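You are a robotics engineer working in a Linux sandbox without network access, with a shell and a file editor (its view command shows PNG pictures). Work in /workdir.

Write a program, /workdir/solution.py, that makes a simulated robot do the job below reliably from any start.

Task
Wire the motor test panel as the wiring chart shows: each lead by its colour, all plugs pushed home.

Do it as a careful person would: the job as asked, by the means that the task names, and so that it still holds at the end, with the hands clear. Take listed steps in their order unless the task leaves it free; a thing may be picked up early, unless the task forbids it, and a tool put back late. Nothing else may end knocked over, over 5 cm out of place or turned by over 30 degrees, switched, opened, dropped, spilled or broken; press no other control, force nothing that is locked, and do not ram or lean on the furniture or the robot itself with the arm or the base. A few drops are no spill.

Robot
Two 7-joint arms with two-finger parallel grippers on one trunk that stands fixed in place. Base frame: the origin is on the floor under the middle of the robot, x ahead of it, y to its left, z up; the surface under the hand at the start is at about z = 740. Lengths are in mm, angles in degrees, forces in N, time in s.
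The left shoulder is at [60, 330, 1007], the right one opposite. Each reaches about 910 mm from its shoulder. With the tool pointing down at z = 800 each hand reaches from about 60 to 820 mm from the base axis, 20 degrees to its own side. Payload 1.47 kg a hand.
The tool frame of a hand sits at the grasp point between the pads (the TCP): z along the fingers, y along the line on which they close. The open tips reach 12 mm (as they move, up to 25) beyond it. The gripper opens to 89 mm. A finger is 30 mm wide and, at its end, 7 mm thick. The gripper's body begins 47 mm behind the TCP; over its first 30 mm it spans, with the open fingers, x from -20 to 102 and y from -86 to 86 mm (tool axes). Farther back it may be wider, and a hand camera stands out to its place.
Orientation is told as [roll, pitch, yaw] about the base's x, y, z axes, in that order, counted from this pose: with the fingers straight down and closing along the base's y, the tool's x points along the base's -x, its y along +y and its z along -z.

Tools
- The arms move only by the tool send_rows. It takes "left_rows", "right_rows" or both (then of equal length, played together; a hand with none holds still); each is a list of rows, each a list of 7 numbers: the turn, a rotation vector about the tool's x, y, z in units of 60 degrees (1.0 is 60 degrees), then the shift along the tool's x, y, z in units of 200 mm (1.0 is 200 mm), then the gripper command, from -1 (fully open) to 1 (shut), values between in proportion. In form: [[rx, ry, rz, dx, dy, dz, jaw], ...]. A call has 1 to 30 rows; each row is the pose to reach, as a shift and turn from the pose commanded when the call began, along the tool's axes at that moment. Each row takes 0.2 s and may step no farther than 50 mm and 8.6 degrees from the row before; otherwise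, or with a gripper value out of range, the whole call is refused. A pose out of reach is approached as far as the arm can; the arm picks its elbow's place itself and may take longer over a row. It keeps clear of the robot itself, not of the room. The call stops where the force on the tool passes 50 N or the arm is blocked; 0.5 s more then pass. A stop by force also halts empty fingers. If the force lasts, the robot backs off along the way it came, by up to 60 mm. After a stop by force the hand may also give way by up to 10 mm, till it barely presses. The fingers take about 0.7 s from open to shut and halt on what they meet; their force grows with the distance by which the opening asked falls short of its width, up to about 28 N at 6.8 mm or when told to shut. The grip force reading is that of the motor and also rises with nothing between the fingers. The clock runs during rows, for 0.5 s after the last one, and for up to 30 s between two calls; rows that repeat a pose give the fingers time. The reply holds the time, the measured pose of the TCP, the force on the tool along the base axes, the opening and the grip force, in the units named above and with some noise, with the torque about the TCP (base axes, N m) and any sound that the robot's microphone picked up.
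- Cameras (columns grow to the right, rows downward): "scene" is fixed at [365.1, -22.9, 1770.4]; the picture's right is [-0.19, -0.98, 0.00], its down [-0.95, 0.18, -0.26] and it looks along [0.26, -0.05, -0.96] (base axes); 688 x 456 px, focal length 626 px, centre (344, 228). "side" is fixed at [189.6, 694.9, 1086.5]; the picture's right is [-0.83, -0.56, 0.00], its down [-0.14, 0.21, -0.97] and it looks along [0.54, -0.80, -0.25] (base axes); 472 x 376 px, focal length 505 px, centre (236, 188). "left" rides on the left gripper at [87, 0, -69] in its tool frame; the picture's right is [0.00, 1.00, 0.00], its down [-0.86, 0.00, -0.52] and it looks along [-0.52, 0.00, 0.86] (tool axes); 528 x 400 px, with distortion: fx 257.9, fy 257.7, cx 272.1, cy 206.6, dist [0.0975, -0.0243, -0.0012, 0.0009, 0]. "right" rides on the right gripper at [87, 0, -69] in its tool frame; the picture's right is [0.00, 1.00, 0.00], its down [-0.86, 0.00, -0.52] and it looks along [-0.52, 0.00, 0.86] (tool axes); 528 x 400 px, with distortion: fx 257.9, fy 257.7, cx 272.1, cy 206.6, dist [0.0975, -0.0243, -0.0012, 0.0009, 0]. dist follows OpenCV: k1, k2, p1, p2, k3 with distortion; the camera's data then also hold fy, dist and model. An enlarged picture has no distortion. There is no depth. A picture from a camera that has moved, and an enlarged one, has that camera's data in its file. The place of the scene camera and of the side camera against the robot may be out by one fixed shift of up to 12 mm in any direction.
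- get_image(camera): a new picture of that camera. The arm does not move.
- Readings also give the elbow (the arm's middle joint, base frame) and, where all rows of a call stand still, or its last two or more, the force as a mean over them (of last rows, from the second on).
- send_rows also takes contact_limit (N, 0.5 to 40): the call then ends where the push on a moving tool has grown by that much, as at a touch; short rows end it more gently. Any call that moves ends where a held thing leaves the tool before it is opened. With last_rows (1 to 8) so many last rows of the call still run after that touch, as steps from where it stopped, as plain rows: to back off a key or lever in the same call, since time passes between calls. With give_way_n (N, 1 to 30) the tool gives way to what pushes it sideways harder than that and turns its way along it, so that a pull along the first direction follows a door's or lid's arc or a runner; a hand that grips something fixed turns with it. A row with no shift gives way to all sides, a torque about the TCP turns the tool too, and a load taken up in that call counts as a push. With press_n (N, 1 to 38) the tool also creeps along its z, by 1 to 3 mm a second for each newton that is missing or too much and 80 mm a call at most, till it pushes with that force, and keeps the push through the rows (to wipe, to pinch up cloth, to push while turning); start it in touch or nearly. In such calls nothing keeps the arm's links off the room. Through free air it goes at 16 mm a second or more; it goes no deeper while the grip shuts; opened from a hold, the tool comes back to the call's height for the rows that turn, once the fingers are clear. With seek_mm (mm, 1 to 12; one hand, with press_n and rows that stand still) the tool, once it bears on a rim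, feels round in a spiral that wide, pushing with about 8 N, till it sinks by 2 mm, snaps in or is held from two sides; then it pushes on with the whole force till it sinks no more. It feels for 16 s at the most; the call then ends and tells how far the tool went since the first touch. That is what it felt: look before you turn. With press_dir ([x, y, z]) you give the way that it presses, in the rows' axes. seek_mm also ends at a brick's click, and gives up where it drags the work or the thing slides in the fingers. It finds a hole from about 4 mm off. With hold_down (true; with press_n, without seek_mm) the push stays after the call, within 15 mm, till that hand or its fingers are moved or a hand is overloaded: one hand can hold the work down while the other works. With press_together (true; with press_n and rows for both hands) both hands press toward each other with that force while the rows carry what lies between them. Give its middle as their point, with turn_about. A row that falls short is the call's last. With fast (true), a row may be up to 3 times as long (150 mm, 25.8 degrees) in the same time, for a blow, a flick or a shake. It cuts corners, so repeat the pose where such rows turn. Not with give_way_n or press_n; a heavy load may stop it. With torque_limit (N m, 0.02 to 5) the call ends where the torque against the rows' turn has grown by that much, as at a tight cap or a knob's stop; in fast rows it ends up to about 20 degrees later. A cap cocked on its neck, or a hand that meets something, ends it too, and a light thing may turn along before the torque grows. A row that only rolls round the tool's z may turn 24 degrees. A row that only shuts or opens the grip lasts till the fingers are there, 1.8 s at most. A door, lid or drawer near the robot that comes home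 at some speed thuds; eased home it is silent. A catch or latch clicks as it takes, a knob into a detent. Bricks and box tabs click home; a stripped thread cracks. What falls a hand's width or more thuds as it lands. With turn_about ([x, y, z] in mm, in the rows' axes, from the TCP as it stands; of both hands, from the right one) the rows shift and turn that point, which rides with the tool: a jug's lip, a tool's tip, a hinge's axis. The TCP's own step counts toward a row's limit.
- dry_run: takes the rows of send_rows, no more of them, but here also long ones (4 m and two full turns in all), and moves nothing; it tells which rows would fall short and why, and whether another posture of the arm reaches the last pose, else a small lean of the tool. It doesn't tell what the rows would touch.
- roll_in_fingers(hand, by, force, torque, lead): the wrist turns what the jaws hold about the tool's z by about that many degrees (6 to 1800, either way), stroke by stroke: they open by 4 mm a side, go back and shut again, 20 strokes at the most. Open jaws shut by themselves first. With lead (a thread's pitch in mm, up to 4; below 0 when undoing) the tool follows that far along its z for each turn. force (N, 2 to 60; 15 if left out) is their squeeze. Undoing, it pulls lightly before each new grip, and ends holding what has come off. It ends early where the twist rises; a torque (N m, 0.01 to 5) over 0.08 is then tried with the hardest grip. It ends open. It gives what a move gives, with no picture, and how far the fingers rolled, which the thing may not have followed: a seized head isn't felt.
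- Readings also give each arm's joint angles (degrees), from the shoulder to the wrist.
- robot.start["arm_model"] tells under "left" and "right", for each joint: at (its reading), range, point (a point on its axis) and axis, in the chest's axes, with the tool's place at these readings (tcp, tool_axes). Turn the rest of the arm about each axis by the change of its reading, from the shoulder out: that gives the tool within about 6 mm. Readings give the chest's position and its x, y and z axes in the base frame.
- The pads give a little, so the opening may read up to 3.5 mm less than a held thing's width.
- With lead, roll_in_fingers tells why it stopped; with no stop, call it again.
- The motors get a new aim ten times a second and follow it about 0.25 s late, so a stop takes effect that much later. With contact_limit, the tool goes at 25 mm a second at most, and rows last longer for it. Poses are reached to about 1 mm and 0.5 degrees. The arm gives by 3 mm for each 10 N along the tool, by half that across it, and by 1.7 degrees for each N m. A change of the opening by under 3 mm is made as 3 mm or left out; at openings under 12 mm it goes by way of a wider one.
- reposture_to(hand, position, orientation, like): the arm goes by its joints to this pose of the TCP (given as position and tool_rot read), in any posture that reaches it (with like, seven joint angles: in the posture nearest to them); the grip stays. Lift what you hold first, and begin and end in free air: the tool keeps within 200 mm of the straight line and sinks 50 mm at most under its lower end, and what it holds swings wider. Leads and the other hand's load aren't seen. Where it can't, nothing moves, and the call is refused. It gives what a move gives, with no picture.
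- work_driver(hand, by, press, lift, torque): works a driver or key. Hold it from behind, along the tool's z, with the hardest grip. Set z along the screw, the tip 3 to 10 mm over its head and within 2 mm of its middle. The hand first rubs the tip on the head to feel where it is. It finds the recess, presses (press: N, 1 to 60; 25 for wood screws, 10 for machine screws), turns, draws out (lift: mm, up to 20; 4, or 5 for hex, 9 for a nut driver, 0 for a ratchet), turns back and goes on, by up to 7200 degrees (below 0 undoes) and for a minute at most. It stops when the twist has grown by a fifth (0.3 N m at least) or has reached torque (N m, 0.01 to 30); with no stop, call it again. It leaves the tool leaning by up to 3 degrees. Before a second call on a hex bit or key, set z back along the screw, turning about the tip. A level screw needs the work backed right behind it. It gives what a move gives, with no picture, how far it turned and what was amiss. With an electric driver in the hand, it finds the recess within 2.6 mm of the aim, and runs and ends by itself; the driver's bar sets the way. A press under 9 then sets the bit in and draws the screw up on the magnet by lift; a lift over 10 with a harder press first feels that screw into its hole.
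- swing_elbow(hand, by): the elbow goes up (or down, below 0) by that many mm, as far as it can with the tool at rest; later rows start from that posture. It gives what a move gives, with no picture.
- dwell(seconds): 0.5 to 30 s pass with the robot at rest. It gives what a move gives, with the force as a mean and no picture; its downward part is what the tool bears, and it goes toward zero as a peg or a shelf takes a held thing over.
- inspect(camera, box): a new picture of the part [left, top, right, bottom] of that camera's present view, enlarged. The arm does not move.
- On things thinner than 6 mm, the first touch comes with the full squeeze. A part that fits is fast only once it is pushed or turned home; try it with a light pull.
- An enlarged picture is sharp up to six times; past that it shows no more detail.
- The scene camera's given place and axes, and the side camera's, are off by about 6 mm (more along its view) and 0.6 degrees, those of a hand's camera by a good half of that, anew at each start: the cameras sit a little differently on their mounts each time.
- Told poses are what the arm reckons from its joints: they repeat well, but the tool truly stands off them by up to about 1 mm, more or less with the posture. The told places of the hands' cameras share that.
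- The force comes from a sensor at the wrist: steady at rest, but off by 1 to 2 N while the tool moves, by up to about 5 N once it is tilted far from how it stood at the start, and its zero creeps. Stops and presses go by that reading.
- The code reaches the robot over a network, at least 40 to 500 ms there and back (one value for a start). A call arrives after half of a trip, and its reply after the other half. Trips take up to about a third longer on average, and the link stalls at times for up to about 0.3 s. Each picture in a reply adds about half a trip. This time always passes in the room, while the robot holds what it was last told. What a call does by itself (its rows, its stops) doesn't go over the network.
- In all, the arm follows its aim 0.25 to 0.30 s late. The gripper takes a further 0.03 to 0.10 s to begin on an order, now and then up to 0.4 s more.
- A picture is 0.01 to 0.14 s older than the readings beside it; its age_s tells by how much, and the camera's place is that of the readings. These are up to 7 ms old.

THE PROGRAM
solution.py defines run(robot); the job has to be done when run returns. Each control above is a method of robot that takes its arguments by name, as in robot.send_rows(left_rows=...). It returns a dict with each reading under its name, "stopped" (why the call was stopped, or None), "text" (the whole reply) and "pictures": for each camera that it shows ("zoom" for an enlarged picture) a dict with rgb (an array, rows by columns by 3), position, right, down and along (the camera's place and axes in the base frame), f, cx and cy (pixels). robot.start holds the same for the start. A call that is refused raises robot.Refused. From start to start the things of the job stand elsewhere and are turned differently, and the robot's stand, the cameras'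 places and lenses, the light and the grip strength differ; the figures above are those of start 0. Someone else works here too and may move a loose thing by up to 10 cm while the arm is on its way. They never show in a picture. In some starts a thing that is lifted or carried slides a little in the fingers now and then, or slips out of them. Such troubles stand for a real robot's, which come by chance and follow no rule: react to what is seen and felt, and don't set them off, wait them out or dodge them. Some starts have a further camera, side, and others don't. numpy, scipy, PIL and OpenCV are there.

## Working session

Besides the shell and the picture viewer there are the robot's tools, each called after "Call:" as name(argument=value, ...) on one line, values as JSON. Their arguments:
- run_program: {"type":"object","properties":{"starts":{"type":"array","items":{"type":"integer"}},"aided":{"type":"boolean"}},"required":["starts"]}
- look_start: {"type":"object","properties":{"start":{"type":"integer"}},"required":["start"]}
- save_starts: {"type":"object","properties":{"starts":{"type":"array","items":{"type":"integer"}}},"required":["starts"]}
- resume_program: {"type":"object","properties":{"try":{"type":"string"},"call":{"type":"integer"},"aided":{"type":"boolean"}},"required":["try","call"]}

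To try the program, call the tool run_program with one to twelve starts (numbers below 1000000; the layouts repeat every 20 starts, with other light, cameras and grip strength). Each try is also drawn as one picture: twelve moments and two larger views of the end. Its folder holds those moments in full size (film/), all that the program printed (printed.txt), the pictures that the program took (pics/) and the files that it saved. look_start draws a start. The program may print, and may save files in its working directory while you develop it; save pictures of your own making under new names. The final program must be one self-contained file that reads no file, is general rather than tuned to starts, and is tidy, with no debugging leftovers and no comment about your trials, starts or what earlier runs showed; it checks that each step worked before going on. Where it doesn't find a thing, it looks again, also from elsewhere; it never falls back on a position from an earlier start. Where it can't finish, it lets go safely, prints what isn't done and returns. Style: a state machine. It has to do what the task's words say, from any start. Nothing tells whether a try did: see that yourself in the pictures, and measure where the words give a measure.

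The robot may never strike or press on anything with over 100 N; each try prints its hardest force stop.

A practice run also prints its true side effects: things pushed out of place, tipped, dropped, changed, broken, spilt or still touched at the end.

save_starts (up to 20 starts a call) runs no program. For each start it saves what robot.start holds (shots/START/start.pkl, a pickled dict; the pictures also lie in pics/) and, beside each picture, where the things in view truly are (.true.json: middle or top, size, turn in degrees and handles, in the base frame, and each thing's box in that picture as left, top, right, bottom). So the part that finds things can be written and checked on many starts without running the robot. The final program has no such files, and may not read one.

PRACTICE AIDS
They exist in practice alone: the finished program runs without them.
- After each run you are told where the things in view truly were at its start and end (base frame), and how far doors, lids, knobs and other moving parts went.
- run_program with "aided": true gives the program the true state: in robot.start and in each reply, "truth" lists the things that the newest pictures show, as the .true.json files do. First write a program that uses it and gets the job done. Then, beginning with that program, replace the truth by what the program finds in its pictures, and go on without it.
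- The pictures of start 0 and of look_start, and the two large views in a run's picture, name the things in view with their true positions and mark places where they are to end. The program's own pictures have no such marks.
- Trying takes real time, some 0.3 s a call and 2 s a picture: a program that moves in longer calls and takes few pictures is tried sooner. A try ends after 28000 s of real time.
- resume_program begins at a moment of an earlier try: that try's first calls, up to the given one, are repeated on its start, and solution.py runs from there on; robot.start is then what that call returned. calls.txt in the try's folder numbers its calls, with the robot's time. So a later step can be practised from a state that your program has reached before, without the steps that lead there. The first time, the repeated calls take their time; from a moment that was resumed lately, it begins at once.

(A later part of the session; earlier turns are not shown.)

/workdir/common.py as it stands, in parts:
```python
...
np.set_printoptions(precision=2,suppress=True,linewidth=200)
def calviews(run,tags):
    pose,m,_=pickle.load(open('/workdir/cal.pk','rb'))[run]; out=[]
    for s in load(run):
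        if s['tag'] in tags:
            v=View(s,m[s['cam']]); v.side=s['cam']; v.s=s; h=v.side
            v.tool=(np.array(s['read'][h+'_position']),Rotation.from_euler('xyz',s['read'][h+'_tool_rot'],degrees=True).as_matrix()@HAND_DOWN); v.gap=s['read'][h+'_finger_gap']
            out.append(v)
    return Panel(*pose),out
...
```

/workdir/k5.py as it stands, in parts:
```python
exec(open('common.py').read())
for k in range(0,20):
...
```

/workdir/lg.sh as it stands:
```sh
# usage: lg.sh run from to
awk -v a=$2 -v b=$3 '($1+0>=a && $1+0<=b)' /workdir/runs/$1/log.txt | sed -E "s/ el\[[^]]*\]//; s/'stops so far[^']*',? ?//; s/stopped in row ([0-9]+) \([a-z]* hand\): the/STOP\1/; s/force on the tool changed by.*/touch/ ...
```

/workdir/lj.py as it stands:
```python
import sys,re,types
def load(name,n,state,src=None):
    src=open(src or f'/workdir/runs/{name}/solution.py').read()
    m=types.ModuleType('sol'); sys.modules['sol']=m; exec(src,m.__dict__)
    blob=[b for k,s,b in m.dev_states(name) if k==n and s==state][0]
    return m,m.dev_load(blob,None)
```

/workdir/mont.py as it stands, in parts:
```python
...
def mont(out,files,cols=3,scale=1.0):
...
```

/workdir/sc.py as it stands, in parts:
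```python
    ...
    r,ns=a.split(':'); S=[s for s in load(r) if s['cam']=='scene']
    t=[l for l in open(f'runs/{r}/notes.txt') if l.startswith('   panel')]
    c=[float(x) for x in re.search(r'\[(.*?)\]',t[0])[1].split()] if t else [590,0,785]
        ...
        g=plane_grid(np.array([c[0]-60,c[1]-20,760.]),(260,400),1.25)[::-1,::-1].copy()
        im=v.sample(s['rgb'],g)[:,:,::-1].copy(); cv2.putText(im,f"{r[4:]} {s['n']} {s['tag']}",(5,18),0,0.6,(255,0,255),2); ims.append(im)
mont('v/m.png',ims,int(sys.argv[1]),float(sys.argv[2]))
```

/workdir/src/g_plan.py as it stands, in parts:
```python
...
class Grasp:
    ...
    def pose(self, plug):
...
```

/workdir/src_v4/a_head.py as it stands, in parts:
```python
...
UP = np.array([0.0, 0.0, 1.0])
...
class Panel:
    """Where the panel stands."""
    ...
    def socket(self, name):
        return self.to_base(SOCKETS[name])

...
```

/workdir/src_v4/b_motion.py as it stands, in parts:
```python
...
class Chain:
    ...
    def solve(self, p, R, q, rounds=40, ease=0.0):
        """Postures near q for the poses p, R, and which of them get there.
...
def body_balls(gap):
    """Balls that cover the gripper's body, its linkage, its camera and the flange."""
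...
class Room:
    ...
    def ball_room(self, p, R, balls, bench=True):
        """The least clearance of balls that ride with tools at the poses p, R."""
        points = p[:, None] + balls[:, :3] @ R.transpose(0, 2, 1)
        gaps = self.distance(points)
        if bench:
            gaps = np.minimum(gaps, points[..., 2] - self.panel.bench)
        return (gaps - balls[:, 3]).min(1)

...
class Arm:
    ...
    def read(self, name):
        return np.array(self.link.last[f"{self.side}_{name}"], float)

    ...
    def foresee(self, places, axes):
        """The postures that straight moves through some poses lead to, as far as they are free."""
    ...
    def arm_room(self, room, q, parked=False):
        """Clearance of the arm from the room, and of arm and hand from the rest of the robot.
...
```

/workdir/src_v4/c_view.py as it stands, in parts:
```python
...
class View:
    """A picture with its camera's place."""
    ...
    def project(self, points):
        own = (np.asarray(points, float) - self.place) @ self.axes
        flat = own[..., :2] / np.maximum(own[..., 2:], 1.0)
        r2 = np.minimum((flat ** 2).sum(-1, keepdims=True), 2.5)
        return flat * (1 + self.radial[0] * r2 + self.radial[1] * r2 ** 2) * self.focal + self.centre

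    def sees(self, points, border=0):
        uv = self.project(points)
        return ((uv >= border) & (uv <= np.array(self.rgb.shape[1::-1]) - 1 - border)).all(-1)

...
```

View /workdir/v/m.png

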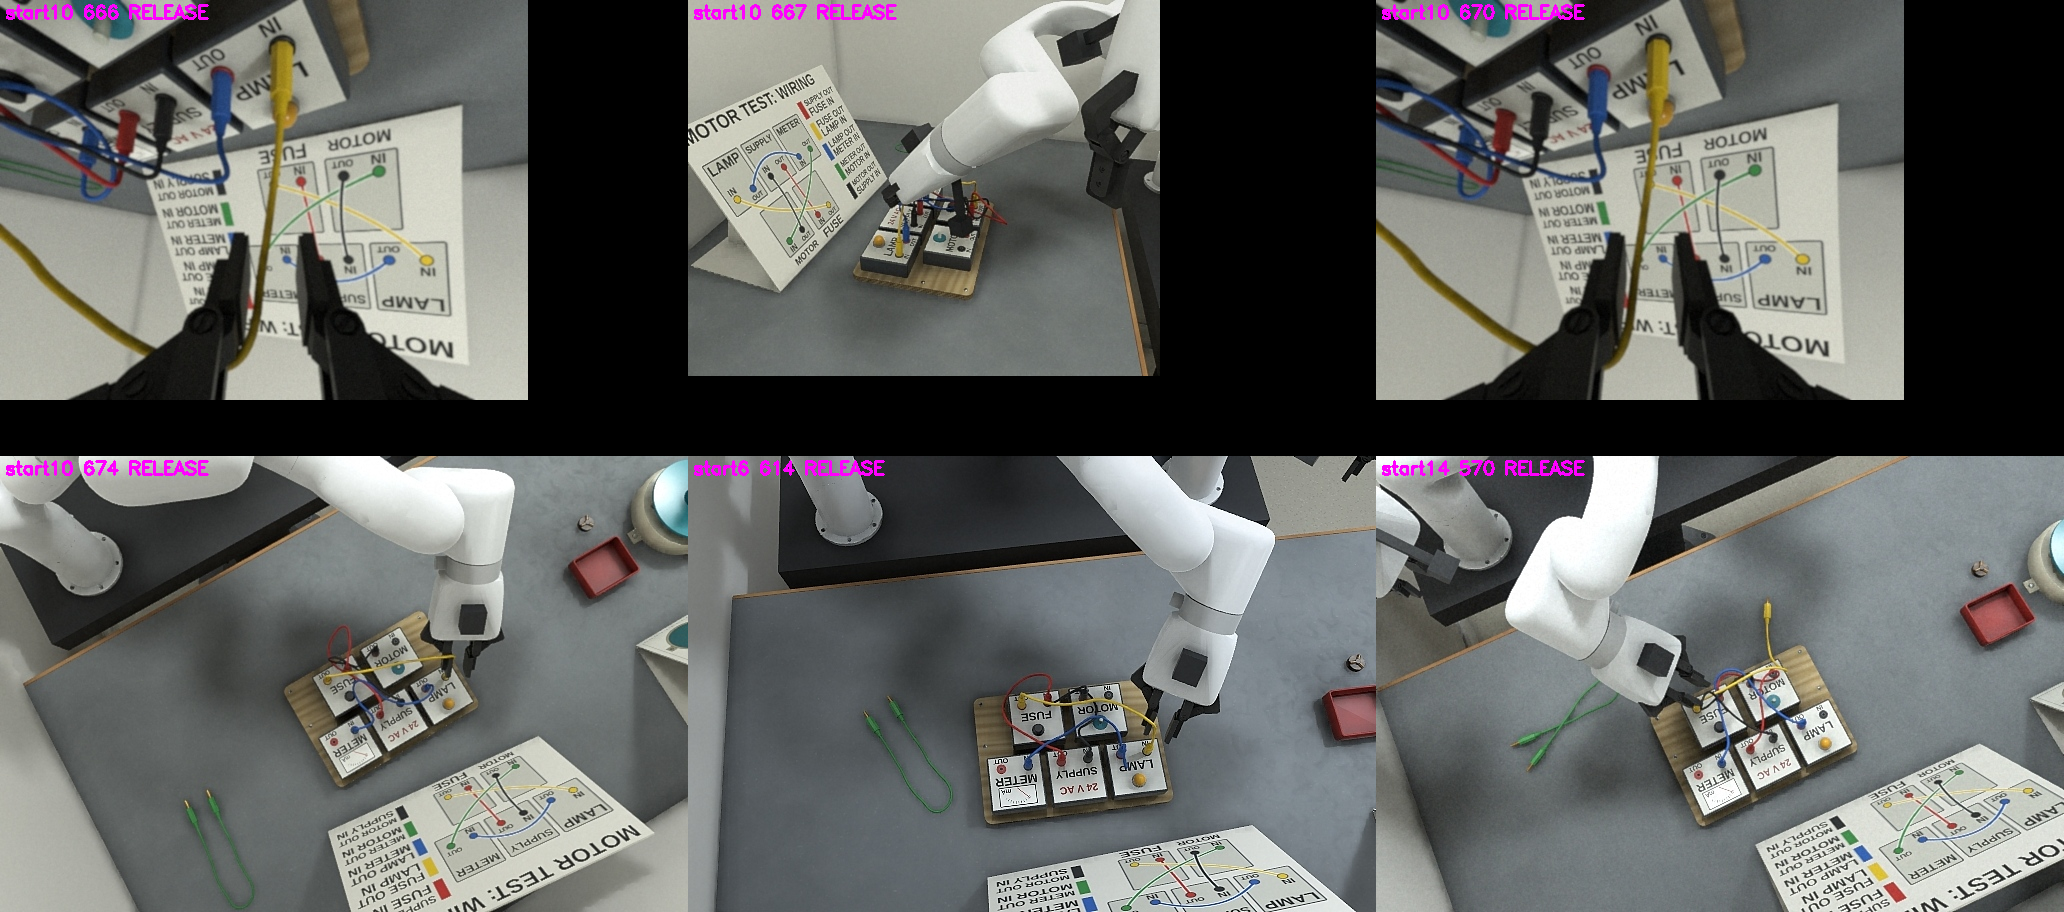

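```bash
cd /workdir && grep -n "RELEASE" runs/020_start6/notes.txt | sed -n 8p;  grep -n "RELEASE" runs/020_start10/notes.txt | sed -n 8p; grep -n "RELEASE" runs/020_start14/notes.txt | sed -n 7p; cat > k8.py <<'E'
import lj,re,glob,os
for name in sorted(os.path.basename(p) for p in glob.glob('runs/020_*')+glob.glob('runs/019_*')):
    ns=[int(x) for x in re.findall(r'#(\d+) RELEASE',open(f'runs/{name}/notes.txt').read())]
    for n in ns:
        m,job=lj.load(name,n,'RELEASE'); globals().update({k:v for k,v in m.__dict__.items() if not k.startswith('__')})
        arm=job.arm; p,R=arm.pose
        goals = [p - 25 * R[:, 2], p - 70 * R[:, 2] + 75 * UP]
        c=job.room.ball_room(np.array(goals), np.array([R, R]), body_balls(23)); f=arm.foresee(goals,[R,R])
        if c.min()<3 or len(f)<2:
            print(name,n,arm.side,job.socket,c,len(f),np.degrees(arm.joints),arm.arm_room(job.room,arm.joints),arm.other.pose[0])
            q=arm.joints
            for s in np.linspace(0,1,6):
                q,r=arm.chain.solve(goals[0]+s*(goals[1]-goals[0]),R,q,6); print('    ',np.degrees(q),r,arm.arm_room(job.room,q))
E
python3 k8.py
```

```text
233:-- 1206s #611 RELEASE yellow [1765]
251:-- 1178s #662 RELEASE yellow [1725]
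220:-- 1022s #567 RELEASE yellow [1619]
019_start4 881 left FUSE OUT [ 46.9 200.9] 1 [ 57.7  49.3   0.8  73.6 -51.6  66.6 -65.8] [72.1] [ 299.8 -359.5 1096.4]
     [[ 59.2  47.8   1.4  73.3 -50.9  69.2 -66.2]] [ True] [51.2]
     [[ 59.7  46.2   1.8  72.7 -50.2  71.2 -67.4]] [ True] [36.4]
     [[ 60.2  44.7   2.1  71.8 -49.6  73.3 -68.8]] [ True] [23.8]
     [[ 60.8  43.5   2.4  70.5 -49.1  75.5 -70.1]] [ True] [14.]
     [[ 61.4  42.5   2.7  68.9 -48.5  77.9 -71.6]] [ True] [2.5]
     [[ 62.1  41.8   2.9  66.8 -48.1  80.4 -73.1]] [ True] [-17.2]
019_start7 573 left FUSE OUT [ 50.7 171.3] 1 [-95.1 -73.2 116.2  71.5   7.   72.5 -79.6] [104.6] [ 300.2 -305.4 1096.9]
     [[-94.8 -72.8 116.   68.1   6.7  76.3 -79.3]] [ True] [79.7]
     [[-94.7 -71.6 115.3  66.4   6.2  78.7 -80.1]] [ True] [60.3]
     [[-94.8 -70.5 114.7  64.3   5.7  81.2 -80.9]] [ True] [41.3]
     [[-95.1 -69.5 114.1  61.8   5.2  84.  -81.6]] [ True] [23.]
     [[-95.8 -68.8 113.7  58.7   4.7  86.9 -82.5]] [ True] [5.7]
     [[-96.8 -68.2 113.4  54.8   4.4  90.2 -83.3]] [ True] [-10.]
019_start7 795 right MOTOR IN [ 41.2 168.1] 1 [-84.7 -64.1 128.7  97.4  84.8  -3.1 159.2] [117.6] [ 300.2  359.8 1097.4]
     [[-80.6 -60.8 127.3 102.3  84.5  -3.7 159.2]] [ True] [132.2]
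     [[-76.7 -59.7 123.  105.6  80.6  -1.2 163.5]] [ True] [153.8]
     [[-72.8 -58.9 118.7 108.4  77.5   1.4 167. ]] [ True] [164.2]
     [[-68.9 -58.6 114.1 110.7  75.1   4.3 169.3]] [False] [164.2]
     [[-64.9 -59.6 108.7 112.3  74.8   8.3 169.3]] [False] [158.9]
     [[-61.1 -61.5 103.3 113.6  75.1  12.9 169.3]] [False] [151.9]
020_start1 345 right SUPPLY IN [ 46.2 127.9] 1 [ 71.5  68.  -65.4  68.   26.1  86.3 -73.8] [164.3] [ 300.   359.9 1096.7]
     [[ 69.8  67.7 -65.5  62.4  25.5  90.7 -72.8]] [ True] [164.3]
     [[ 68.7  66.8 -65.9  58.9  24.8  94.  -72.8]] [ True] [164.3]
     [[ 67.1  66.  -66.   54.5  24.2  97.6 -72.6]] [ True] [164.3]
     [[ 64.7  65.6 -65.9  48.7  23.8 101.8 -72.4]] [ True] [164.3]
     [[ 60.9  65.8 -65.3  40.6  23.7 106.9 -71.8]] [ True] [164.3]
     [[ 51.8  67.7 -60.1  23.2  22.2 115.6 -68.9]] [False] [164.3]
020_start10 336 right MOTOR OUT [ 49.5 202.4] 1 [ 74.1  45.9 -24.2  82.2 -24.2  76.  -55.3] [93.6] [ 299.7  359.8 1096.9]
     [[ 74.9  46.2 -23.9  78.5 -23.6  79.8 -55.9]] [ True] [70.5]
     [[ 75.3  45.2 -24.   76.5 -23.5  82.7 -57. ]] [ True] [55.3]
     [[ 75.7  44.6 -24.2  74.  -23.5  85.6 -58.2]] [ True] [42.1]
     [[ 76.   44.2 -24.3  71.1 -23.4  88.6 -59.4]] [ True] [31.1]
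     [[ 76.2  44.2 -24.4  67.8 -23.3  91.8 -60.7]] [ True] [18.2]
     [[ 76.2  44.5 -24.5  63.8 -23.2  95.2 -62.2]] [ True] [-1.5]
020_start10 591 left FUSE OUT [ 50.2 175.1] 1 [-86.3 -65.4 123.8  75.9   0.6  78.8 -70.3] [81.] [ 300.4 -354.9 1097.2]
     [[-86.5 -65.6 123.9  71.4   0.6  82.9 -70.3]] [ True] [59.3]
     [[-86.6 -64.7 123.3  69.2   0.1  85.6 -71.1]] [ True] [41.3]
     [[-86.9 -63.9 122.8  66.5  -0.3  88.5 -71.9]] [ True] [24.4]
     [[-87.4 -63.4 122.4  63.3  -0.7  91.6 -72.9]] [ True] [9.]
     [[-88.2 -63.1 122.1  59.5  -1.   94.9 -73.8]] [ True] [-4.1]
     [[-89.5 -63.1 121.9  54.9  -1.2  98.5 -74.9]] [ True] [-13.8]
020_start10 662 right LAMP IN [ 48.9 202.3] 1 [ 71.2  55.6 -28.7  70.5 -26.1  55.8 -80.6] [106.] [ 299.9  360.3 1097. ]
     [[ 73.   53.7 -28.7  70.7 -26.1  58.3 -80.5]] [ True] [84.3]
     [[ 73.7  51.9 -28.8  70.3 -26.   60.4 -81.5]] [ True] [69.2]
     [[ 74.3  50.3 -28.9  69.5 -26.   62.7 -82.5]] [ True] [55.8]
     [[ 74.9  48.9 -29.   68.3 -25.9  65.1 -83.6]] [ True] [39.6]
     [[ 75.3  47.8 -29.   66.7 -25.7  67.6 -84.8]] [ True] [19.4]
     [[ 75.7  46.9 -29.1  64.7 -25.5  70.3 -86. ]] [ True] [0.1]
020_start10 850 right MOTOR IN [ 49.8 234.4] 1 [ 40.7  40.1  20.8  86.4 -49.5  73.5 -54.1] [103.8] [ 299.8  360.2 1097. ]
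     [[ 41.8  39.1  21.5  84.8 -48.4  76.3 -54.8]] [ True] [84.7]
     [[ 42.3  37.7  22.1  83.4 -47.4  78.7 -56.1]] [ True] [64.7]
     [[ 42.8  36.6  22.5  81.6 -46.6  81.3 -57.4]] [ True] [45.7]
     [[ 43.4  35.7  22.9  79.4 -45.9  84.  -58.8]] [ True] [28.]
     [[ 44.2  35.   23.2  76.9 -45.3  86.8 -60.2]] [ True] [12.5]
     [[ 45.1  34.7  23.4  73.9 -44.9  89.8 -61.6]] [ True] [0.2]
020_start11 110 right FUSE IN [ 51.  115.4] 1 [11.8 52.7 24.6 66.3 11.3 81.8 56.7] [112.4] [ 299.9  360.  1096.9]
     [[11.7 53.6 24.5 61.  11.  86.2 57.2]] [ True] [112.1]
     [[11.8 53.5 24.6 57.5 10.9 89.7 58.1]] [ True] [112.7]
     [[12.1 53.9 24.7 53.1 10.9 93.6 59.2]] [ True] [114.5]
     [[12.7 55.  24.8 47.3 10.7 98.  60.3]] [ True] [118.2]
     [[ 14.   57.6  24.8  38.7  10.3 103.6  61.8]] [ True] [125.7]
     [[ 17.7  66.2  26.3  18.6   8.  114.2  64.7]] [False] [149.6]
020_start11 715 left FUSE OUT [ 50.7 202. ] 1 [ 26.2  47.5  35.8  82.9 -63.9  90.9 -41.8] [101.3] [ 299.6 -302.2 1096.9]
     [[ 28.2  47.2  36.4  80.4 -63.   93.6 -42.6]] [ True] [76.7]
     [[ 29.   46.1  36.9  78.9 -62.2  95.7 -43.9]] [ True] [61.4]
     [[ 29.8  45.1  37.4  77.  -61.5  97.9 -45.4]] [ True] [47.8]
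     [[ 30.9  44.3  37.7  74.7 -61.  100.2 -46.9]] [ True] [36.4]
     [[ 32.1  43.7  37.9  72.  -60.6 102.7 -48.5]] [ True] [27.8]
     [[ 33.6  43.5  38.   68.9 -60.5 105.2 -50.3]] [ True] [11.6]
020_start11 900 right MOTOR IN [ 48.7 202.6] 1 [ 43.8  49.1  21.7  76.3 -66.5  73.5 -60.7] [75.4] [ 300.3  360.  1096.7]
     [[ 45.1  47.5  22.6  76.3 -65.5  75.7 -61. ]] [ True] [54.8]
     [[ 45.5  45.9  23.2  75.8 -64.5  77.5 -62.3]] [ True] [41.]
     [[ 46.   44.4  23.8  75.  -63.6  79.4 -63.7]] [ True] [29.3]
     [[ 46.5  43.1  24.3  73.8 -62.7  81.4 -65.1]] [ True] [20.6]
     [[ 47.2  42.   24.7  72.3 -62.   83.5 -66.6]] [ True] [7.2]
     [[ 48.   41.1  25.1  70.4 -61.3  85.7 -68.2]] [ True] [-11.2]
020_start12 693 left LAMP IN [49.1 72.2] 1 [-19.6  39.   36.4 100.6  28.8  53.4  66.9] [62.1] [ 300.3 -360.1 1097. ]
     [[-21.3  37.3  36.3  99.5  28.5  56.7  67.1]] [ True] [44.3]
     [[-22.3  35.4  36.6  98.7  28.6  59.4  68.1]] [ True] [36.9]
     [[-23.2  33.6  36.8  97.5  28.7  62.2  69.1]] [ True] [29.4]
     [[-24.1  32.   37.   96.1  28.7  65.1  70.1]] [ True] [22.2]
     [[-24.8  30.7  37.2  94.4  28.7  68.   71.2]] [ True] [19.6]
     [[-25.5  29.6  37.3  92.4  28.7  71.   72.3]] [ True] [23.4]
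020_start13 687 right LAMP IN [ 50.5 198.7] 1 [ 66.3  53.  -24.8  69.9 -18.2  55.1 -88.1] [124.4] [ 299.8  359.9 1097.2]
     [[ 67.7  50.9 -24.9  70.  -18.3  57.6 -88. ]] [ True] [100.5]
     [[ 68.2  49.2 -25.   69.1 -18.3  60.  -88.8]] [ True] [81.2]
     [[ 68.7  47.8 -25.1  67.9 -18.2  62.6 -89.7]] [ True] [63.]
     [[ 69.1  46.6 -25.2  66.3 -18.2  65.3 -90.6]] [ True] [46.2]
     [[ 69.4  45.6 -25.2  64.1 -18.   68.3 -91.6]] [ True] [31.5]
     [[ 69.6  45.1 -25.2  61.5 -17.8  71.4 -92.6]] [ True] [19.5]
020_start14 567 left FUSE OUT [ 50.5 202.2] 1 [ 62.9  49.8  -9.7  72.7 -38.8  72.5 -62.1] [83.] [ 299.9 -359.7 1096.6]
     [[ 64.3  49.3  -9.3  70.5 -38.1  75.7 -62.7]] [ True] [59.2]
     [[ 64.8  48.1  -9.2  69.1 -37.8  78.1 -63.9]] [ True] [43.7]
     [[ 65.4  47.2  -9.1  67.2 -37.5  80.7 -65.3]] [ True] [29.9]
     [[ 66.   46.6  -9.1  65.  -37.2  83.3 -66.7]] [ True] [18.7]
     [[ 66.5  46.2  -9.1  62.2 -36.9  86.1 -68.2]] [ True] [7.5]
     [[ 67.   46.3  -9.1  58.8 -36.7  89.1 -69.8]] [ True] [-13.2]
020_start2 494 right LAMP OUT [ 49.7 205.1] 1 [ 45.1  52.8  15.   68.9 -62.6  68.  -64.8] [101.2] [ 299.5  359.7 1097.2]
     [[ 46.3  50.8  15.7  69.4 -61.8  70.2 -64.8]] [ True] [78.5]
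     [[ 46.7  49.   16.3  69.2 -60.9  72.  -66.1]] [ True] [64.3]
     [[ 47.2  47.4  16.8  68.6 -60.1  73.9 -67.4]] [ True] [51.9]
     [[ 47.7  46.   17.2  67.6 -59.4  75.9 -68.7]] [ True] [37.]
     [[ 48.3  44.9  17.7  66.3 -58.7  78.  -70.2]] [ True] [17.]
     [[ 49.1  44.   18.   64.5 -58.   80.3 -71.7]] [ True] [-1.9]
020_start2 564 left FUSE OUT [ 51.4 171.7] 1 [ 51.8  33.6   7.6 102.7 -59.3  75.9 -43.7] [86.9] [ 300.4 -311.  1096.5]
     [[ 53.4  33.    8.6 101.1 -57.7  78.7 -44.3]] [ True] [67.7]
     [[ 53.9  31.3   9.1 100.4 -56.7  80.7 -45.9]] [ True] [53.5]
     [[ 54.5  29.8   9.6  99.4 -55.8  82.8 -47.4]] [ True] [41.]
     [[ 55.1  28.4  10.1  98.2 -55.   84.9 -49. ]] [ True] [30.9]
     [[ 55.7  27.2  10.5  96.7 -54.2  87.2 -50.6]] [ True] [23.6]
     [[ 56.4  26.3  10.9  94.9 -53.6  89.5 -52.2]] [ True] [19.7]
020_start5 635 left FUSE OUT [ 50.2 167.9] 1 [ 58.9  40.9   3.2  90.8 -55.2  79.1 -46.3] [90.7] [ 300.3 -359.9 1097.5]
     [[ 60.5  40.7   4.   88.7 -54.1  82.  -47.1]] [ True] [72.]
     [[ 61.1  39.2   4.3  87.8 -53.4  84.1 -48.5]] [ True] [57.7]
     [[ 61.8  38.    4.7  86.6 -52.8  86.2 -49.9]] [ True] [45.1]
     [[ 62.5  36.9   4.9  85.1 -52.3  88.4 -51.4]] [ True] [34.8]
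     [[ 63.2  36.    5.2  83.3 -51.9  90.7 -52.9]] [ True] [23.2]
     [[ 64.   35.4   5.4  81.2 -51.5  93.1 -54.5]] [ True] [12.4]
020_start5 708 right LAMP IN [ 49.3 198.4] 1 [ 65.4  53.2 -23.4  69.2 -19.9  56.  -87.3] [126.4] [ 299.8  360.  1097. ]
     [[ 66.9  51.1 -23.5  69.3 -20.   58.4 -87.2]] [ True] [101.4]
     [[ 67.4  49.4 -23.6  68.5 -20.   60.9 -88.1]] [ True] [81.9]
     [[ 67.9  48.  -23.6  67.2 -19.9  63.5 -89. ]] [ True] [63.4]
     [[ 68.3  46.8 -23.6  65.6 -19.8  66.2 -89.9]] [ True] [46.2]
     [[ 68.6  45.9 -23.7  63.4 -19.6  69.1 -90.9]] [ True] [31.]
     [[ 68.8  45.4 -23.7  60.7 -19.4  72.2 -92. ]] [ True] [18.5]
020_start6 611 right LAMP IN [ 49.5 201.1] 1 [ 69.5  54.7 -25.4  70.7 -30.   56.5 -78.7] [104.6] [ 299.9  360.1 1097.2]
     [[ 71.3  52.7 -25.3  70.9 -30.   58.9 -78.7]] [ True] [82.1]
     [[ 72.   50.9 -25.4  70.5 -29.9  61.  -79.7]] [ True] [67.1]
     [[ 72.6  49.3 -25.4  69.8 -29.7  63.2 -80.8]] [ True] [53.8]
     [[ 73.2  47.9 -25.4  68.6 -29.5  65.6 -82. ]] [ True] [39.]
     [[ 73.7  46.8 -25.4  67.1 -29.3  68.1 -83.2]] [ True] [18.6]
     [[ 74.1  45.9 -25.4  65.2 -29.1  70.7 -84.5]] [ True] [-0.9]
020_start8 660 right LAMP IN [ 50.1 197.1] 1 [ 56.8  51.5  -9.8  67.7 -31.1  59.4 -83.6] [125.5] [ 300.   360.3 1096.8]
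     [[ 58.   49.5  -9.6  67.8 -30.9  61.8 -83.7]] [ True] [101.4]
     [[ 58.5  47.9  -9.4  67.  -30.5  64.2 -84.7]] [ True] [82.3]
     [[ 58.9  46.5  -9.2  65.6 -30.2  66.8 -85.7]] [ True] [64.3]
     [[ 59.4  45.5  -9.1  63.9 -29.8  69.5 -86.9]] [ True] [47.8]
     [[ 59.8  44.7  -9.   61.6 -29.5  72.4 -88.1]] [ True] [33.3]
     [[ 60.2  44.3  -8.9  58.7 -29.1  75.5 -89.4]] [ True] [21.7]
```

```bash
cd /workdir && awk '/#395 FIND/,/#471 FIND/' runs/020_start6/notes.txt | cut -c1-170 | tail -22; awk '/#794 RETAKE/,/#818 CHECK/' runs/020_start6/notes.txt | cut -c1-170; echo;  awk '/#396 FIND/,/#562 FIND/' runs/020_start3/notes.txt | cut -c1-170 | grep -v "spot\|plan\|refit" | tail -48
```

```text
   down: short -0.1 off [ 0.   0.1 -0.1]
   gap 11.5
   hold 0.82 moved [-0.1 -0.8 -0.1] free 0.84 [-0.2 -0.6 -2.2] a57 at [ 362.9 -141.1  789.9] h-142 p0 err [ 0.9 -0.1 -1.1] tilt 90
-- 830s #424 CARRY blue [1125]
   carry cost 2.0 to heading 135 top 913
-- 852s #429 ENTER blue [1163]
   hold 0.64 moved [-0.1 -0.1  0.1] free 0.65 [-0.1  0.2 -2.1] a57 at [589.2  93.3 883.2] h170 p-90 err [-0.8  0.3 -0.8] tilt 1
   hole from 1: [-0.2  0.8 -0.8]
   collar: touched True at 0.8 abs 784.7 F [ 0.5  0.4 -0.2]
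   stir free True radii 11..11
   probe 0.0 0.0: at [-0.  -0.5 -2.9] F [ 0.9 -0.4  0.5]
   probe 0.0 0.0: at [ 0.  -0.7 -4.5] F [-0.3 -0.2  3.2]
   probe 0.0 0.0: at [ 0.2 -0.7 -5.7] F [-1.6  0.6  6.3]
-- 884s #445 PUSH blue [1211]
   push 12.1 F [-1.5  0.9 17.9]
-- 894s #452 SEAT blue [1225]
   neck gap 5.5 at 6.8 F [-0.2  0.6 -0.3]
   seat: pressed 0.8 F [-2.1  1.6 28.9] eased 0.9 gap 5.5
-- 918s #467 RELEASE blue [1298]
   released at [588.8  93.7 795.7] h-180 p-90 err [-1.2  0.7 -2.3] tilt 1
-- 927s #471 CHOOSE blue [1307]
-- 927s #471 FIND yellow [1307]
-- 1549s #794 RETAKE blue [2371]
-- 1565s #798 SEAT blue [2389]
   neck gap 6.5 at 6.3 F [-1.  -0.1 -0.3]
   seat: pressed 0.5 F [-1.1  0.1 33. ] eased 0.6 gap 7.6
-- 1590s #814 RELEASE blue [2480]
   released at [589.   92.9 795.7] h-180 p-90 err [-1.  -0.1 -2.3] tilt 1
-- 1600s #818 CHOOSE blue [2495]
-- 1600s #818 CHECK blue [2495]

   down: short -0.2 off [ 0.3 -0.3 -0.2]
   gap 12.1
   hold 0.82 moved [-0.4  0.   0. ] free 0.82 [-0.4  0.1  0.1] a33 at [417.  -60.9 791.2] h114 p0 err [-0.   0.1 -0.8] tilt 88
-- 817s #435 CARRY blue [1201]
   carry cost 1.3 to heading 135 top 925
-- 835s #440 ENTER blue [1244]
   hold 0.78 moved [0.1 0.5 0. ] free 0.78 [0.3 0.5 0.8] a36 at [590.3  93.9 836.9] h46 p-90 err [ 0.3 -0.1 -1.1] tilt 2
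   hole from 3: [-0.   0.1  0. ]
   collar: touched True at -0.1 abs 784.2 F [ 1.  -1.6 -0.2]
   stir free True radii 11..11
   probe 0.0 0.0: at [-0.2  0.  -3.1] F [0.3 0.1 0.5]
   probe 0.0 0.0: at [ 0.1 -0.2 -4.1] F [-0.3 -0.2  2.9]
   probe 0.0 0.0: at [ 0.3 -0.1 -5.2] F [-1.4 -1.   5.2]
-- 861s #455 PUSH blue [1329]
   push 11.9 F [-2.  -2.3 17.9]
-- 873s #464 SEAT blue [1351]
   neck gap 6.4 at 7.2 F [-0.4  0.1 -0.1]
      * 476 heard: snap
   seat: pressed 0.2 F [ 0.2 -1.7 26.9] eased 1.5 gap 6.4
-- 899s #481 RELEASE blue [1424]
   released at [589.9  93.1 795.2] h-180 p-90 err [-0.1  0.1 -2.8] tilt 1
-- 908s #485 CHOOSE blue [1438]
-- 908s #485 FIND yellow [1438]
-- 926s #499 PLAN yellow [1458]
-- 926s #499 TAKE yellow [1462]
   ground: touched True off 0.5 nominal 0.8
   down: short 0.1 off [-0.4  0.7  0.1]
   gap 11.7
   hold 0.80 moved [ 0.1 -0.3 -0. ] free 0.81 [ 0.2 -0.3  0.1] a54 at [577.8 226.4 790.7] h154 p0 err [-0.2  0.4 -0.3] tilt 90
-- 954s #514 CARRY yellow [1490]
   carry cost 4.6 to heading 104 top 1190
-- 1007s #524 ENTER yellow [1591]
   hold 0.82 moved [ 0.   0.3 -0. ] free 0.82 [-0.   0.3 -0.9] a56 at [590.1 134.6 882.5] h12 p-89 err [ 0.1 -0.4 -0.5] tilt 1
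   hole from 1: [ 0.1 -0.3  0.3]
   collar: touched True at -0.0 abs 784.5 F [-0.7 -0.1  0.2]
   stir free True radii 11..11
   probe 0.0 0.0: at [-0.1  0.3 -2.4] F [0.5 0.7 0.4]
   probe 0.0 0.0: at [ 0.2  0.3 -4.2] F [-0.2  1.1  3.2]
   probe 0.0 0.0: at [ 0.1  0.2 -5.7] F [-1.7  1.6  6.2]
-- 1036s #540 PUSH yellow [1638]
   push 11.7 F [-2.1  0.9 16. ]
-- 1042s #545 SEAT yellow [1650]
   neck gap 5.9 at 6.5 F [ 0.2 -0.1  0. ]
   seat: pressed 0.7 F [-1.9  1.4 29.8] eased 1.1 gap 6.4
-- 1063s #558 RELEASE yellow [1707]
   released at [590.1 134.7 795.5] h-180 p-90 err [ 0.1 -0.3 -2.5] tilt 1
-- 1072s #562 CHOOSE yellow [1719]
-- 1072s #562 FIND yellow [1719]
```

```bash
cd /workdir && sh lg.sh 020_start6 450 470 150; sh lg.sh 020_start6 798 817 150; grep -h -B1 "seat: pressed" runs/020_*/notes.txt | grep -c snap;  grep -h  "seat: pressed" runs/020_*/notes.txt | wc -l
```

```text
450 t=890.5 send l [571.8, 111.1, 811.9] [1.0, -57.2, -46.0] F[-1.1 1.3 17.2] g11.5 q[-133 -51 134 130 -44 -70 -144] 
451 t=892.1 send l [571.6, 111.1, 812.2] [0.9, -56.3, -45.8] F[ 4.2 -1.3 4.8] g11.5 q[-133 -50 135 130 -45 -69 -144] 
452 t=893.5 send l [571.7, 111.0, 812.4] [0.7, -55.8, -45.6] F[ 3.1 -0.2 1.4] g11.5 q[-133 -49 134 130 -46 -68 -144] 
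453 t=894.8 send l [570.8, 111.2, 811.6] [0.2, -55.4, -45.2] F[ 1. 0.5 -0.2] g23.6 q[-133 -49 134 130 -46 -68 -143] 
454 t=897.6 send l [580.1, 101.4, 847.5] [0.5, -55.6, -45.5] F[-1.1 1.1 -3.1] g23.2 q[-130 -44 131 128 -51 -64 -139] 
455 t=899.0 send l [580.2, 101.6, 847.4] [0.6, -55.6, -45.5] F[ 0.2 1.1 -0.9] g5.5 q[-130 -44 131 128 -51 -64 -139] 
456 t=900.6 send l [580.4, 101.6, 847.4] [0.6, -55.8, -45.5] F[-0.6 1.6 3.7] g5.5 q[-131 -44 132 128 -51 -64 -140] 
457 t=902.2 send l [580.5, 101.8, 847.3] [0.7, -56.3, -45.7] F[-1.4 1.8 9.9] g5.5 q[-131 -44 132 128 -50 -64 -140] 
458 t=903.8 send l [580.4, 101.9, 847.2] [0.9, -56.7, -45.9] F[-0.7 1.6 13.6] g5.5 q[-131 -44 132 129 -50 -65 -140] 
459 t=905.4 send l [581.2, 102.7, 847.1] [0.9, -57.1, -45.9] F[-1.9 1.4 19.1] g5.5 q[-132 -45 132 128 -49 -66 -141] 
460 t=907.0 send l [580.9, 102.6, 845.3] [1.0, -57.4, -46.0] F[-1.9 1.7 22.3] g5.5 q[-132 -45 132 129 -49 -66 -141] 
461 t=908.6 send l [580.7, 102.8, 844.8] [1.1, -57.7, -46.1] F[-0.7 0.6 24.4] g5.5 q[-132 -46 132 129 -48 -67 -141] 
462 t=910.2 send l [580.5, 103.1, 844.1] [1.2, -57.8, -46.1] F[-1.4 1.2 27. ] g5.5 q[-132 -46 132 129 -48 -67 -142] 
463 t=911.8 send l [580.1, 103.6, 842.7] [1.2, -58.0, -46.2] F[-0.7 0.9 27.5] g5.5 q[-132 -46 132 129 -47 -67 -142] 
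464 t=913.3 send l [579.4, 104.1, 840.9] [1.2, -58.0, -46.1] F[-1.8 2. 28.3] g5.5 q[-132 -47 132 129 -47 -68 -142] 
465 t=914.9 send l [578.4, 103.6, 840.9] [1.1, -57.2, -46.1] F[ 1.9 -0.4 16. ] g5.5 q[-131 -46 132 129 -48 -67 -141] 
466 t=916.6 send l [577.4, 103.8, 841.3] [0.8, -56.2, -45.7] F[ 3. -0.1 4.3] g5.5 q[-131 -45 132 129 -49 -65 -141] 
467 t=918.0 send l [577.5, 103.7, 841.4] [0.7, -55.9, -45.7] F[2.4 0.2 2.2] g5.5 q[-131 -45 132 129 -50 -64 -141] 
468 t=919.4 send l [576.9, 103.9, 839.4] [0.2, -55.5, -45.2] F[1. 0.2 0.1] g22.8 q[-132 -45 132 129 -50 -64 -140] 
469 t=921.6 send l [562.4, 118.8, 853.6] [0.2, -55.5, -45.2] F[ 0.4 0.5 -0.4] g22.8 q[-130 -42 129 133 -52 -65 -141] {cl: 4} 
470 t=927.3 send l [535.2, 144.9, 954.1] [0.1, -55.5, -45.2] F[ 0.4 0.3 -0.8] g22.8 q[-121 -18 114 137 -74 -54 -133] {cl: 4} 
798 t=1564.6 send l [567.5, 98.1, 819.5] [0.0, -35.1, -14.8] F[0.7 0.6 0. ] g22.8 q[ 66 34 -55 121 -88 -22 -75] {cl: 5} []
799 t=1565.7 send l [567.4, 98.1, 819.6] [-0.1, -35.1, -14.8] F[0.6 0.6 0.1] g22.8 q[ 66 34 -55 121 -88 -22 -75] []
800 t=1568.5 send l [588.0, 92.7, 849.2] [-0.1, -35.1, -14.8] F[ 0.3 0.7 -0.1] g22.8 q[ 68 40 -62 110 -103 -30 -54] []
801 t=1569.9 send l [588.0, 92.6, 849.2] [0.0, -35.1, -14.8] F[ 0.5 0.7 -0. ] g6.5 q[ 68 40 -62 110 -103 -30 -54] []
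802 t=1571.5 send l [588.2, 92.6, 849.2] [-0.2, -35.2, -14.8] F[-0.7 0.7 5.7] g6.5 q[ 68 40 -62 110 -103 -30 -55] []
803 t=1573.1 send l [588.2, 92.5, 849.2] [-0.2, -35.5, -14.7] F[-0.6 0.9 12.1] g6.5 q[ 68 39 -61 111 -102 -29 -56] []
804 t=1574.7 send l [588.1, 92.4, 849.2] [-0.3, -35.8, -14.6] F[-0.5 0.8 16.4] g6.5 q[ 68 39 -61 111 -102 -28 -57] []
805 t=1576.3 send l [588.2, 92.4, 849.1] [-0.4, -36.1, -14.5] F[-1.2 1.2 22.7] g6.5 q[ 67 38 -60 112 -101 -28 -58] []
806 t=1577.9 send l [588.1, 92.3, 849.0] [-0.4, -36.3, -14.5] F[-0.4 1.1 25.6] g6.5 q[ 67 38 -60 112 -100 -27 -59] []
807 t=1579.5 send l [588.1, 92.3, 848.9] [-0.5, -36.5, -14.4] F[ 0.4 1.1 28.3] g6.5 q[ 67 37 -60 113 -100 -26 -60] []
808 t=1581.1 send l [588.4, 92.2, 848.3] [-0.6, -36.6, -14.3] F[-0.1 1.2 30.9] g6.5 q[ 67 37 -59 113 -99 -26 -60] []
809 t=1582.7 send l [588.3, 92.3, 846.5] [-0.7, -36.8, -14.3] F[ 0.9 -0.1 31.1] g6.8 q[ 66 36 -58 114 -98 -25 -62] []
810 t=1584.2 send l [588.4, 92.3, 844.3] [-0.6, -36.8, -14.3] F[ 0.8 0.7 30.8] g7.6 q[ 66 36 -58 114 -98 -25 -63] []
811 t=1585.9 send l [588.3, 92.2, 843.3] [-0.5, -36.9, -14.4] F[ 0.4 0.9 33.3] g7.6 q[ 66 36 -57 114 -97 -24 -64] []
812 t=1587.5 send l [587.6, 92.4, 843.3] [-0.3, -36.5, -14.5] F[ 4.6 -0.1 17.9] g7.6 q[ 66 37 -58 114 -99 -25 -61] []
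813 t=1589.1 send l [587.2, 92.7, 843.3] [-0.1, -35.9, -14.7] F[ 5.3 -0. 7.3] g7.6 q[ 67 38 -59 112 -100 -26 -59] []
814 t=1590.5 send l [587.2, 92.6, 843.4] [0.0, -35.6, -14.7] F[6.4 0.8 0.5] g7.6 q[ 67 39 -60 112 -101 -27 -57] []
815 t=1592.2 send l [587.3, 92.6, 843.4] [0.0, -35.6, -14.6] F[ 0.9 0.5 -0.1] g22.3 q[ 67 39 -60 112 -102 -27 -57] []
816 t=1594.5 send l [570.2, 95.8, 862.2] [-0.1, -35.1, -15.1] F[ 0.8 0.8 -0.2] g22.3 q[ 72 36 -65 114 -106 -28 -53] {cl: 4} []
817 t=1600.5 send l [548.4, 103.3, 975.1] [-0.1, -35.1, -15.1] F[ 0.7 0.6 -0.1] g22.3 q[ 87 36 -86 106 -123 -44 -35] {cl: 4} []
109
128
```

```bash
cd /workdir && cat ld.py; cat > an3.py <<'E'
import re,glob,sys
for f in sorted(sum((glob.glob(f'runs/{p}_*/notes.txt') for p in sys.argv[1:]),[])):
    snap=[];sock=None;st=None;out=[]
    for l in open(f):
        if l.startswith('--'):
            st=l.split()[3]
            if st in('ENTER','RETAKE'): snap=[]; kind=st
        if 'heard' in l and 'snap' in l: snap.append(st[:2])
        if l.startswith('   neck'): neck=l.split()[2]+'@'+l.split()[4]
        if l.startswith('   push'): push=l.split()[1]
        if l.startswith('   seat'): m=re.search(r'pressed (\S+) F \[(.*?)\] eased (\S+) gap (\S+)',l)
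        if l.startswith('   released'):
            e=re.search(r'err \[.*?(\S+) *\]',l)[1]
            F=m[2].split()[2]
            if not snap or float(e)<-1.4: out.append(f"\n   {kind[:2]} snap{snap} neck {neck} pressed {m[1]} F{F} eased {m[3]} g{m[4]} err {e}")
            else: out.append(F)
    print(f.split('/')[1],' '.join(sorted(out,key=lambda s:s[0]=='\n')))
E
python3 an3.py 019 020
```

```text
import pickle,cv2,numpy as np
def load(run):
    out=[]
    with open(f'/workdir/runs/{run}/shots.pk','rb') as f:
        while True:
            try: p=pickle.load(f)
            except EOFError: break
            p['rgb']=np.ascontiguousarray(cv2.imdecode(np.frombuffer(p.pop('png'),np.uint8),1)[:,:,::-1]); out.append(p)
    return out
019_start0 27.5 25.7 30.2 30.5 28.8 29.4 28.6 31.9 27.2 28.2
019_start4 28.9 31.2 26.4 26.5 25.7 26. 28.6 25.1 28. 29.2
019_start7 27.9 29.6 29.8 28.6 29.3 32.8 29. 29.7 29. 29.9
020_start1 26.2 29.9 26.4 27.5 25.2 31.1 27.9 30.3
020_start10 31.3 32. 31.3 27.5 25.5 33.9 29.3 29.9 29.8 26.7 32.8
020_start11 28.2 26.7 29.4 26.2 26.9 30.4 26.7 28.7 27.5 28.1
020_start12 28. 31.7 34.6 33. 31. 29.7 26.5 32.6 32. 32.8
020_start13 30.6 29.1 25.8 28.7 29.9 27.3 30.8 28.6 29.2 
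   EN snap['SE'] neck 6.0@8.5 pressed 1.2 F29. eased 1.2 g6.0 err -1.9
020_start14 26.4 28.9 30. 26.5 28. 28. 28.2 29.1 31.8 30.
020_start2 30.1 30.5 30.2 32.9 30.3 31.8 29.2 29.5 29.9 30.9
020_start3 29.4 26.2 28.5 30.1 28.1 28.4 26.4 30.5 33.8 
   EN snap['SE'] neck 6.4@7.2 pressed 0.2 F26.9 eased 1.5 g6.4 err -2.8 
   EN snap[] neck 5.9@6.5 pressed 0.7 F29.8 eased 1.1 g6.4 err -2.5 
   RE snap[] neck 6.4@6.6 pressed 1.2 F28.9 eased 1.1 g7.7 err -2.8 
   RE snap[] neck 6.4@6.4 pressed 1.2 F30.8 eased 1.3 g7.3 err -3.8
020_start5 28.8 31.6 29. 27.1 32.7 30.7 28.4 29.2 28.3 29.7
020_start6 31. 30.6 27.9 28.9 25.2 30.9 27.9 28.5 27.3 
   EN snap[] neck 5.5@6.8 pressed 0.8 F28.9 eased 0.9 g5.5 err -2.3 
   RE snap[] neck 6.5@6.3 pressed 0.5 F33. eased 0.6 g7.6 err -2.3 
   RE snap['SE'] neck 6.0@6.4 pressed 0.4 F32.2 eased 0.8 g7.6 err -2.3
020_start8 26.3 31.2 27.1 26. 28.1 30.4 30.4 28.4 
   EN snap['SE'] neck 6.9@6.5 pressed 0.2 F30.5 eased 0.4 g7.6 err -2.8 
   EN snap['SE'] neck 6.9@5.5 pressed 0.2 F26.6 eased 0.3 g6.9 err -3.2
020_start9 32.6 34.1 31.8 34.8 31.3 31.9 29.6 33.8 
   EN snap['SE'] neck 6.8@6.8 pressed -0.5 F34. eased -0.4 g7.6 err -1.5 
   EN snap['PU'] neck 6.8@0.6 pressed 0.6 F25.3 eased 0.4 g6.8 err -1.6 
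   EN snap[] neck 6.0@3.5 pressed 0.5 F28. eased 1.0 g6.0 err -2.2
```

```bash
cd /workdir && python3 story.py 020_start8 020_start9 020_start13 | cut -c1-420; cat > z1.py <<'E'
# crops of a socket from CHECK pictures: z1.py run socket n0 n1
import sys,re; from ld import *; from mont import mont
exec(open('common.py').read().split('def calviews')[0])
ims=[]
for a in sys.argv[1:]:
    r,name,n0,n1=a.split(':'); name=name.replace('_',' ')
    t=[l for l in open(f'runs/{r}/notes.txt') if l.startswith('   panel')]
    P=Panel(*[float(x) for x in re.search(r'\[(.*?)\]',t[0])[1].split()]); at=P.socket(name)+UP*12
    for s in load(r):
        if int(n0)<=s['n']<=int(n1) and s['cam']!='scene':
            v=View(s); 
            if not v.sees(at,15): continue
            uv=v.project(at); h=32*v.focal[0]/np.linalg.norm(at-v.place)
            M=np.array([[150/h,0,150-uv[0]*150/h],[0,150/h,150-uv[1]*150/h]])
            im=cv2.warpAffine(s['rgb'][:,:,::-1].copy(),M,(300,300),flags=cv2.INTER_CUBIC)
            if v.axes[2,1]>0: im=im[::-1,::-1].copy()
            cv2.putText(im,f"{r[4:]} {s['n']}",(5,18),0,0.6,(255,0,255),2); ims.append(im)
mont('v/m.png',ims[:24],6,1.0)
E
python3 z1.py 020_start6:LAMP_OUT:872:898 020_start3:LAMP_OUT:1064:1090 020_start3:LAMP_IN:976:1000
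```

```text
===== 020_start8

#44 red: l a35 c3.5(1.8) [367, -133, 746] h-166 SUPPLY OUT (245,60, 170); seat 0.1 OK -1.4 
#115 red: r a35 c0.2(0.0) [382, 42, 748] h163 FUSE IN; p-9/-9 gap 12.4 seat 1.1 OK 0. 
#189 black: l a35 c3.9(1.4) [471, 187, 746] h-158 MOTOR OUT (316,352, 120); l a35 c5.5(1.7) [467, 184, 746] h-158 MOTOR OUT (316,352, 120); p(3,0) p(-3,0) seat 0.4 OK -2.8 
#280 black: l a35 c1.6(0.0) [364, 203, 746] h107 SUPPLY IN; seat 0.3 OK -3.2 
#350 blue: r a45 c7.0(2.7) [495, -187, 746] h-180 METER IN (285,-227, -150); p(3,0) p(-3,0) seat 0.4 OK -0.1 
#438 blue: r a35 c2.2(0.0) [348, -136, 750] h-149 LAMP OUT; p-14/-15 seat 0.3 OK 0.2 
#509 yellow: l a45 c4.1(2.1) [402, 134, 746] h168 FUSE OUT (265,217, 130); l a55 c3.5(2.1) [396, 132, 746] h167 FUSE OUT (265,217, 130); seat 1.3 OK -0.9 
#588 yellow: r a35 c1.0(0.0) [378, 138, 745] h120 LAMP IN; p-14/-15 seat -0.1 OK 0.7 
#663 green: r a35 c3.5(1.9) [459, -281, 746] h-163 METER OUT (244,-155, -170); p(3,0) p(-3,0) seat -0.0 OK -0.9 
#751 green: l a35 c1.9(0.0) [335, -109, 748] h-156 MOTOR IN; p-9/-8 seat -0.3 OK 0.5 CHECK#821 FINISH#847
===== 020_start9

#40 red: r a35 c3.4(2.0) [444, -141, 745] h165 SUPPLY OUT (311,-119, -160); seat 0.7 OK 0.2 
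#114 red: r a35 c0.5(0.0) [463, -122, 748] h-172 FUSE IN; p-9/-9 gap 12.4 seat 0.7 OK -0.5 
#191 black: x x x x x x l a35 c4.2(2.4) [503, 240, 747] h157 SUPPLY IN (311,161, 160); seat -0.4 OK -1.5 
#279 black: r a45 c0.5(0.0) [396, 86, 747] h164 MOTOR OUT; p-6/-6 seat -0.3 OK 0.1 
#352 blue: r a90/29.5 c10.0(3.2) [612, -216, 745] h159 ('LAY', 514,-189, 158) METER IN (371,-277, -140); LAY#373 LET_GO#379 
#383 blue: r a35 c4.9(2.8) [517, -189, 746] h144 METER IN (336,-227, -150); seat -0.6 OK -0.4 
#460 blue: l a45 c2.6(0.0) [396, -154, 745] h-144 LAMP OUT; seat 0.4 OK -1.6 
#530 yellow: l a35 c3.4(1.6) [408, 214, 745] h177 FUSE OUT (315,217, 130); seat 1.0 OK -0.6 
#604 yellow: l a55 c1.5(0.0) [416, 159, 746] h145 LAMP IN; seat 1.0 OK -0.7 
#675 green: r a55 c6.8(2.6) [585, -372, 745] h-179 METER OUT (310,-213, -160); [travel: shorter 5 4] collar 3.5 collar 4.3 p(3,0) p(-3,0) p(5,0) p(-5,0) p(1,2) seat 2.8 PULL#801 seat 1.0 OK -2.2 
#852 green: r a55 c1.8(0.0) [435, -99, 746] h176 MOTOR IN; seat 1.4 OK 0.3 CHECK#924 (METER OUT True 3.0 0.63) RETAKE#951 seat 0.9 OK -0.6 CHECK#982 FINISH#1008
===== 020_start13

#44 red: r a35 c3.1(1.8) [415, -292, 746] h-145 FUSE IN (265,-277, -130); seat 0.0 OK -0.2 
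#110 red: l a35 c2.1(0.0) [327, -121, 745] h-97 SUPPLY OUT; [REFUSED reposture_to it found no way there; nothing moved] [REFUSED reposture_to it found no way there; nothing moved] [no route] 
#127 red: r a55 c6.7(0.1) [327, -121, 746] h-97 SUPPLY OUT; gap 12.4 seat -0.6 OK -1. 
#201 black: l a90/29.5 c12.5(4.1) [601, 276, 745] h-179 ('LAY', 524,320, 135) MOTOR OUT (369,378, 110); short 2.1 LAY#228 LET_GO#234 
#238 black: x x x x x l a55 c4.9(1.2) [526, 319, 746] h153 MOTOR OUT (369,378, 110); seat 1.2 OK -1.9 
#314 black: l a35 c1.2(0.0) [413, 165, 745] h94 SUPPLY IN; p(3,0) p(-3,0) seat 0.7 OK -1.1 
#395 blue: r a55 c5.7(2.7) [552, -174, 745] h173 METER IN (261,-172, -160); seat -0.1 OK -0.2 
#467 blue: l a45 c2.3(0.0) [280, -98, 748] h-162 LAMP OUT; p-12/-12 seat 0.2 OK -0.3 
#541 yellow: l a45 c4.5(1.8) [501, 214, 745] h-179 FUSE OUT (264,217, 130); seat 0.6 OK -0.6 
#610 yellow: r a35 c0.9(0.0) [352, 155, 747] h145 LAMP IN; p-9/-9 seat -0.2 OK 0.5 
#690 green: r a55 c9.7(2.5) [576, -385, 745] h172 METER OUT (365,-362, -130); [travel: shorter 29 4] [travel: shorter 29 2] [travel: by joints 29] seat 0.9 OK -0.2 
#764 green: l a55 c2.3(0.0) [505, -214, 747] h-117 MOTOR IN; p-6/-5 gap 12.4 seat -0.5 OK -0.3 CHECK#835 FINISH#862
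```

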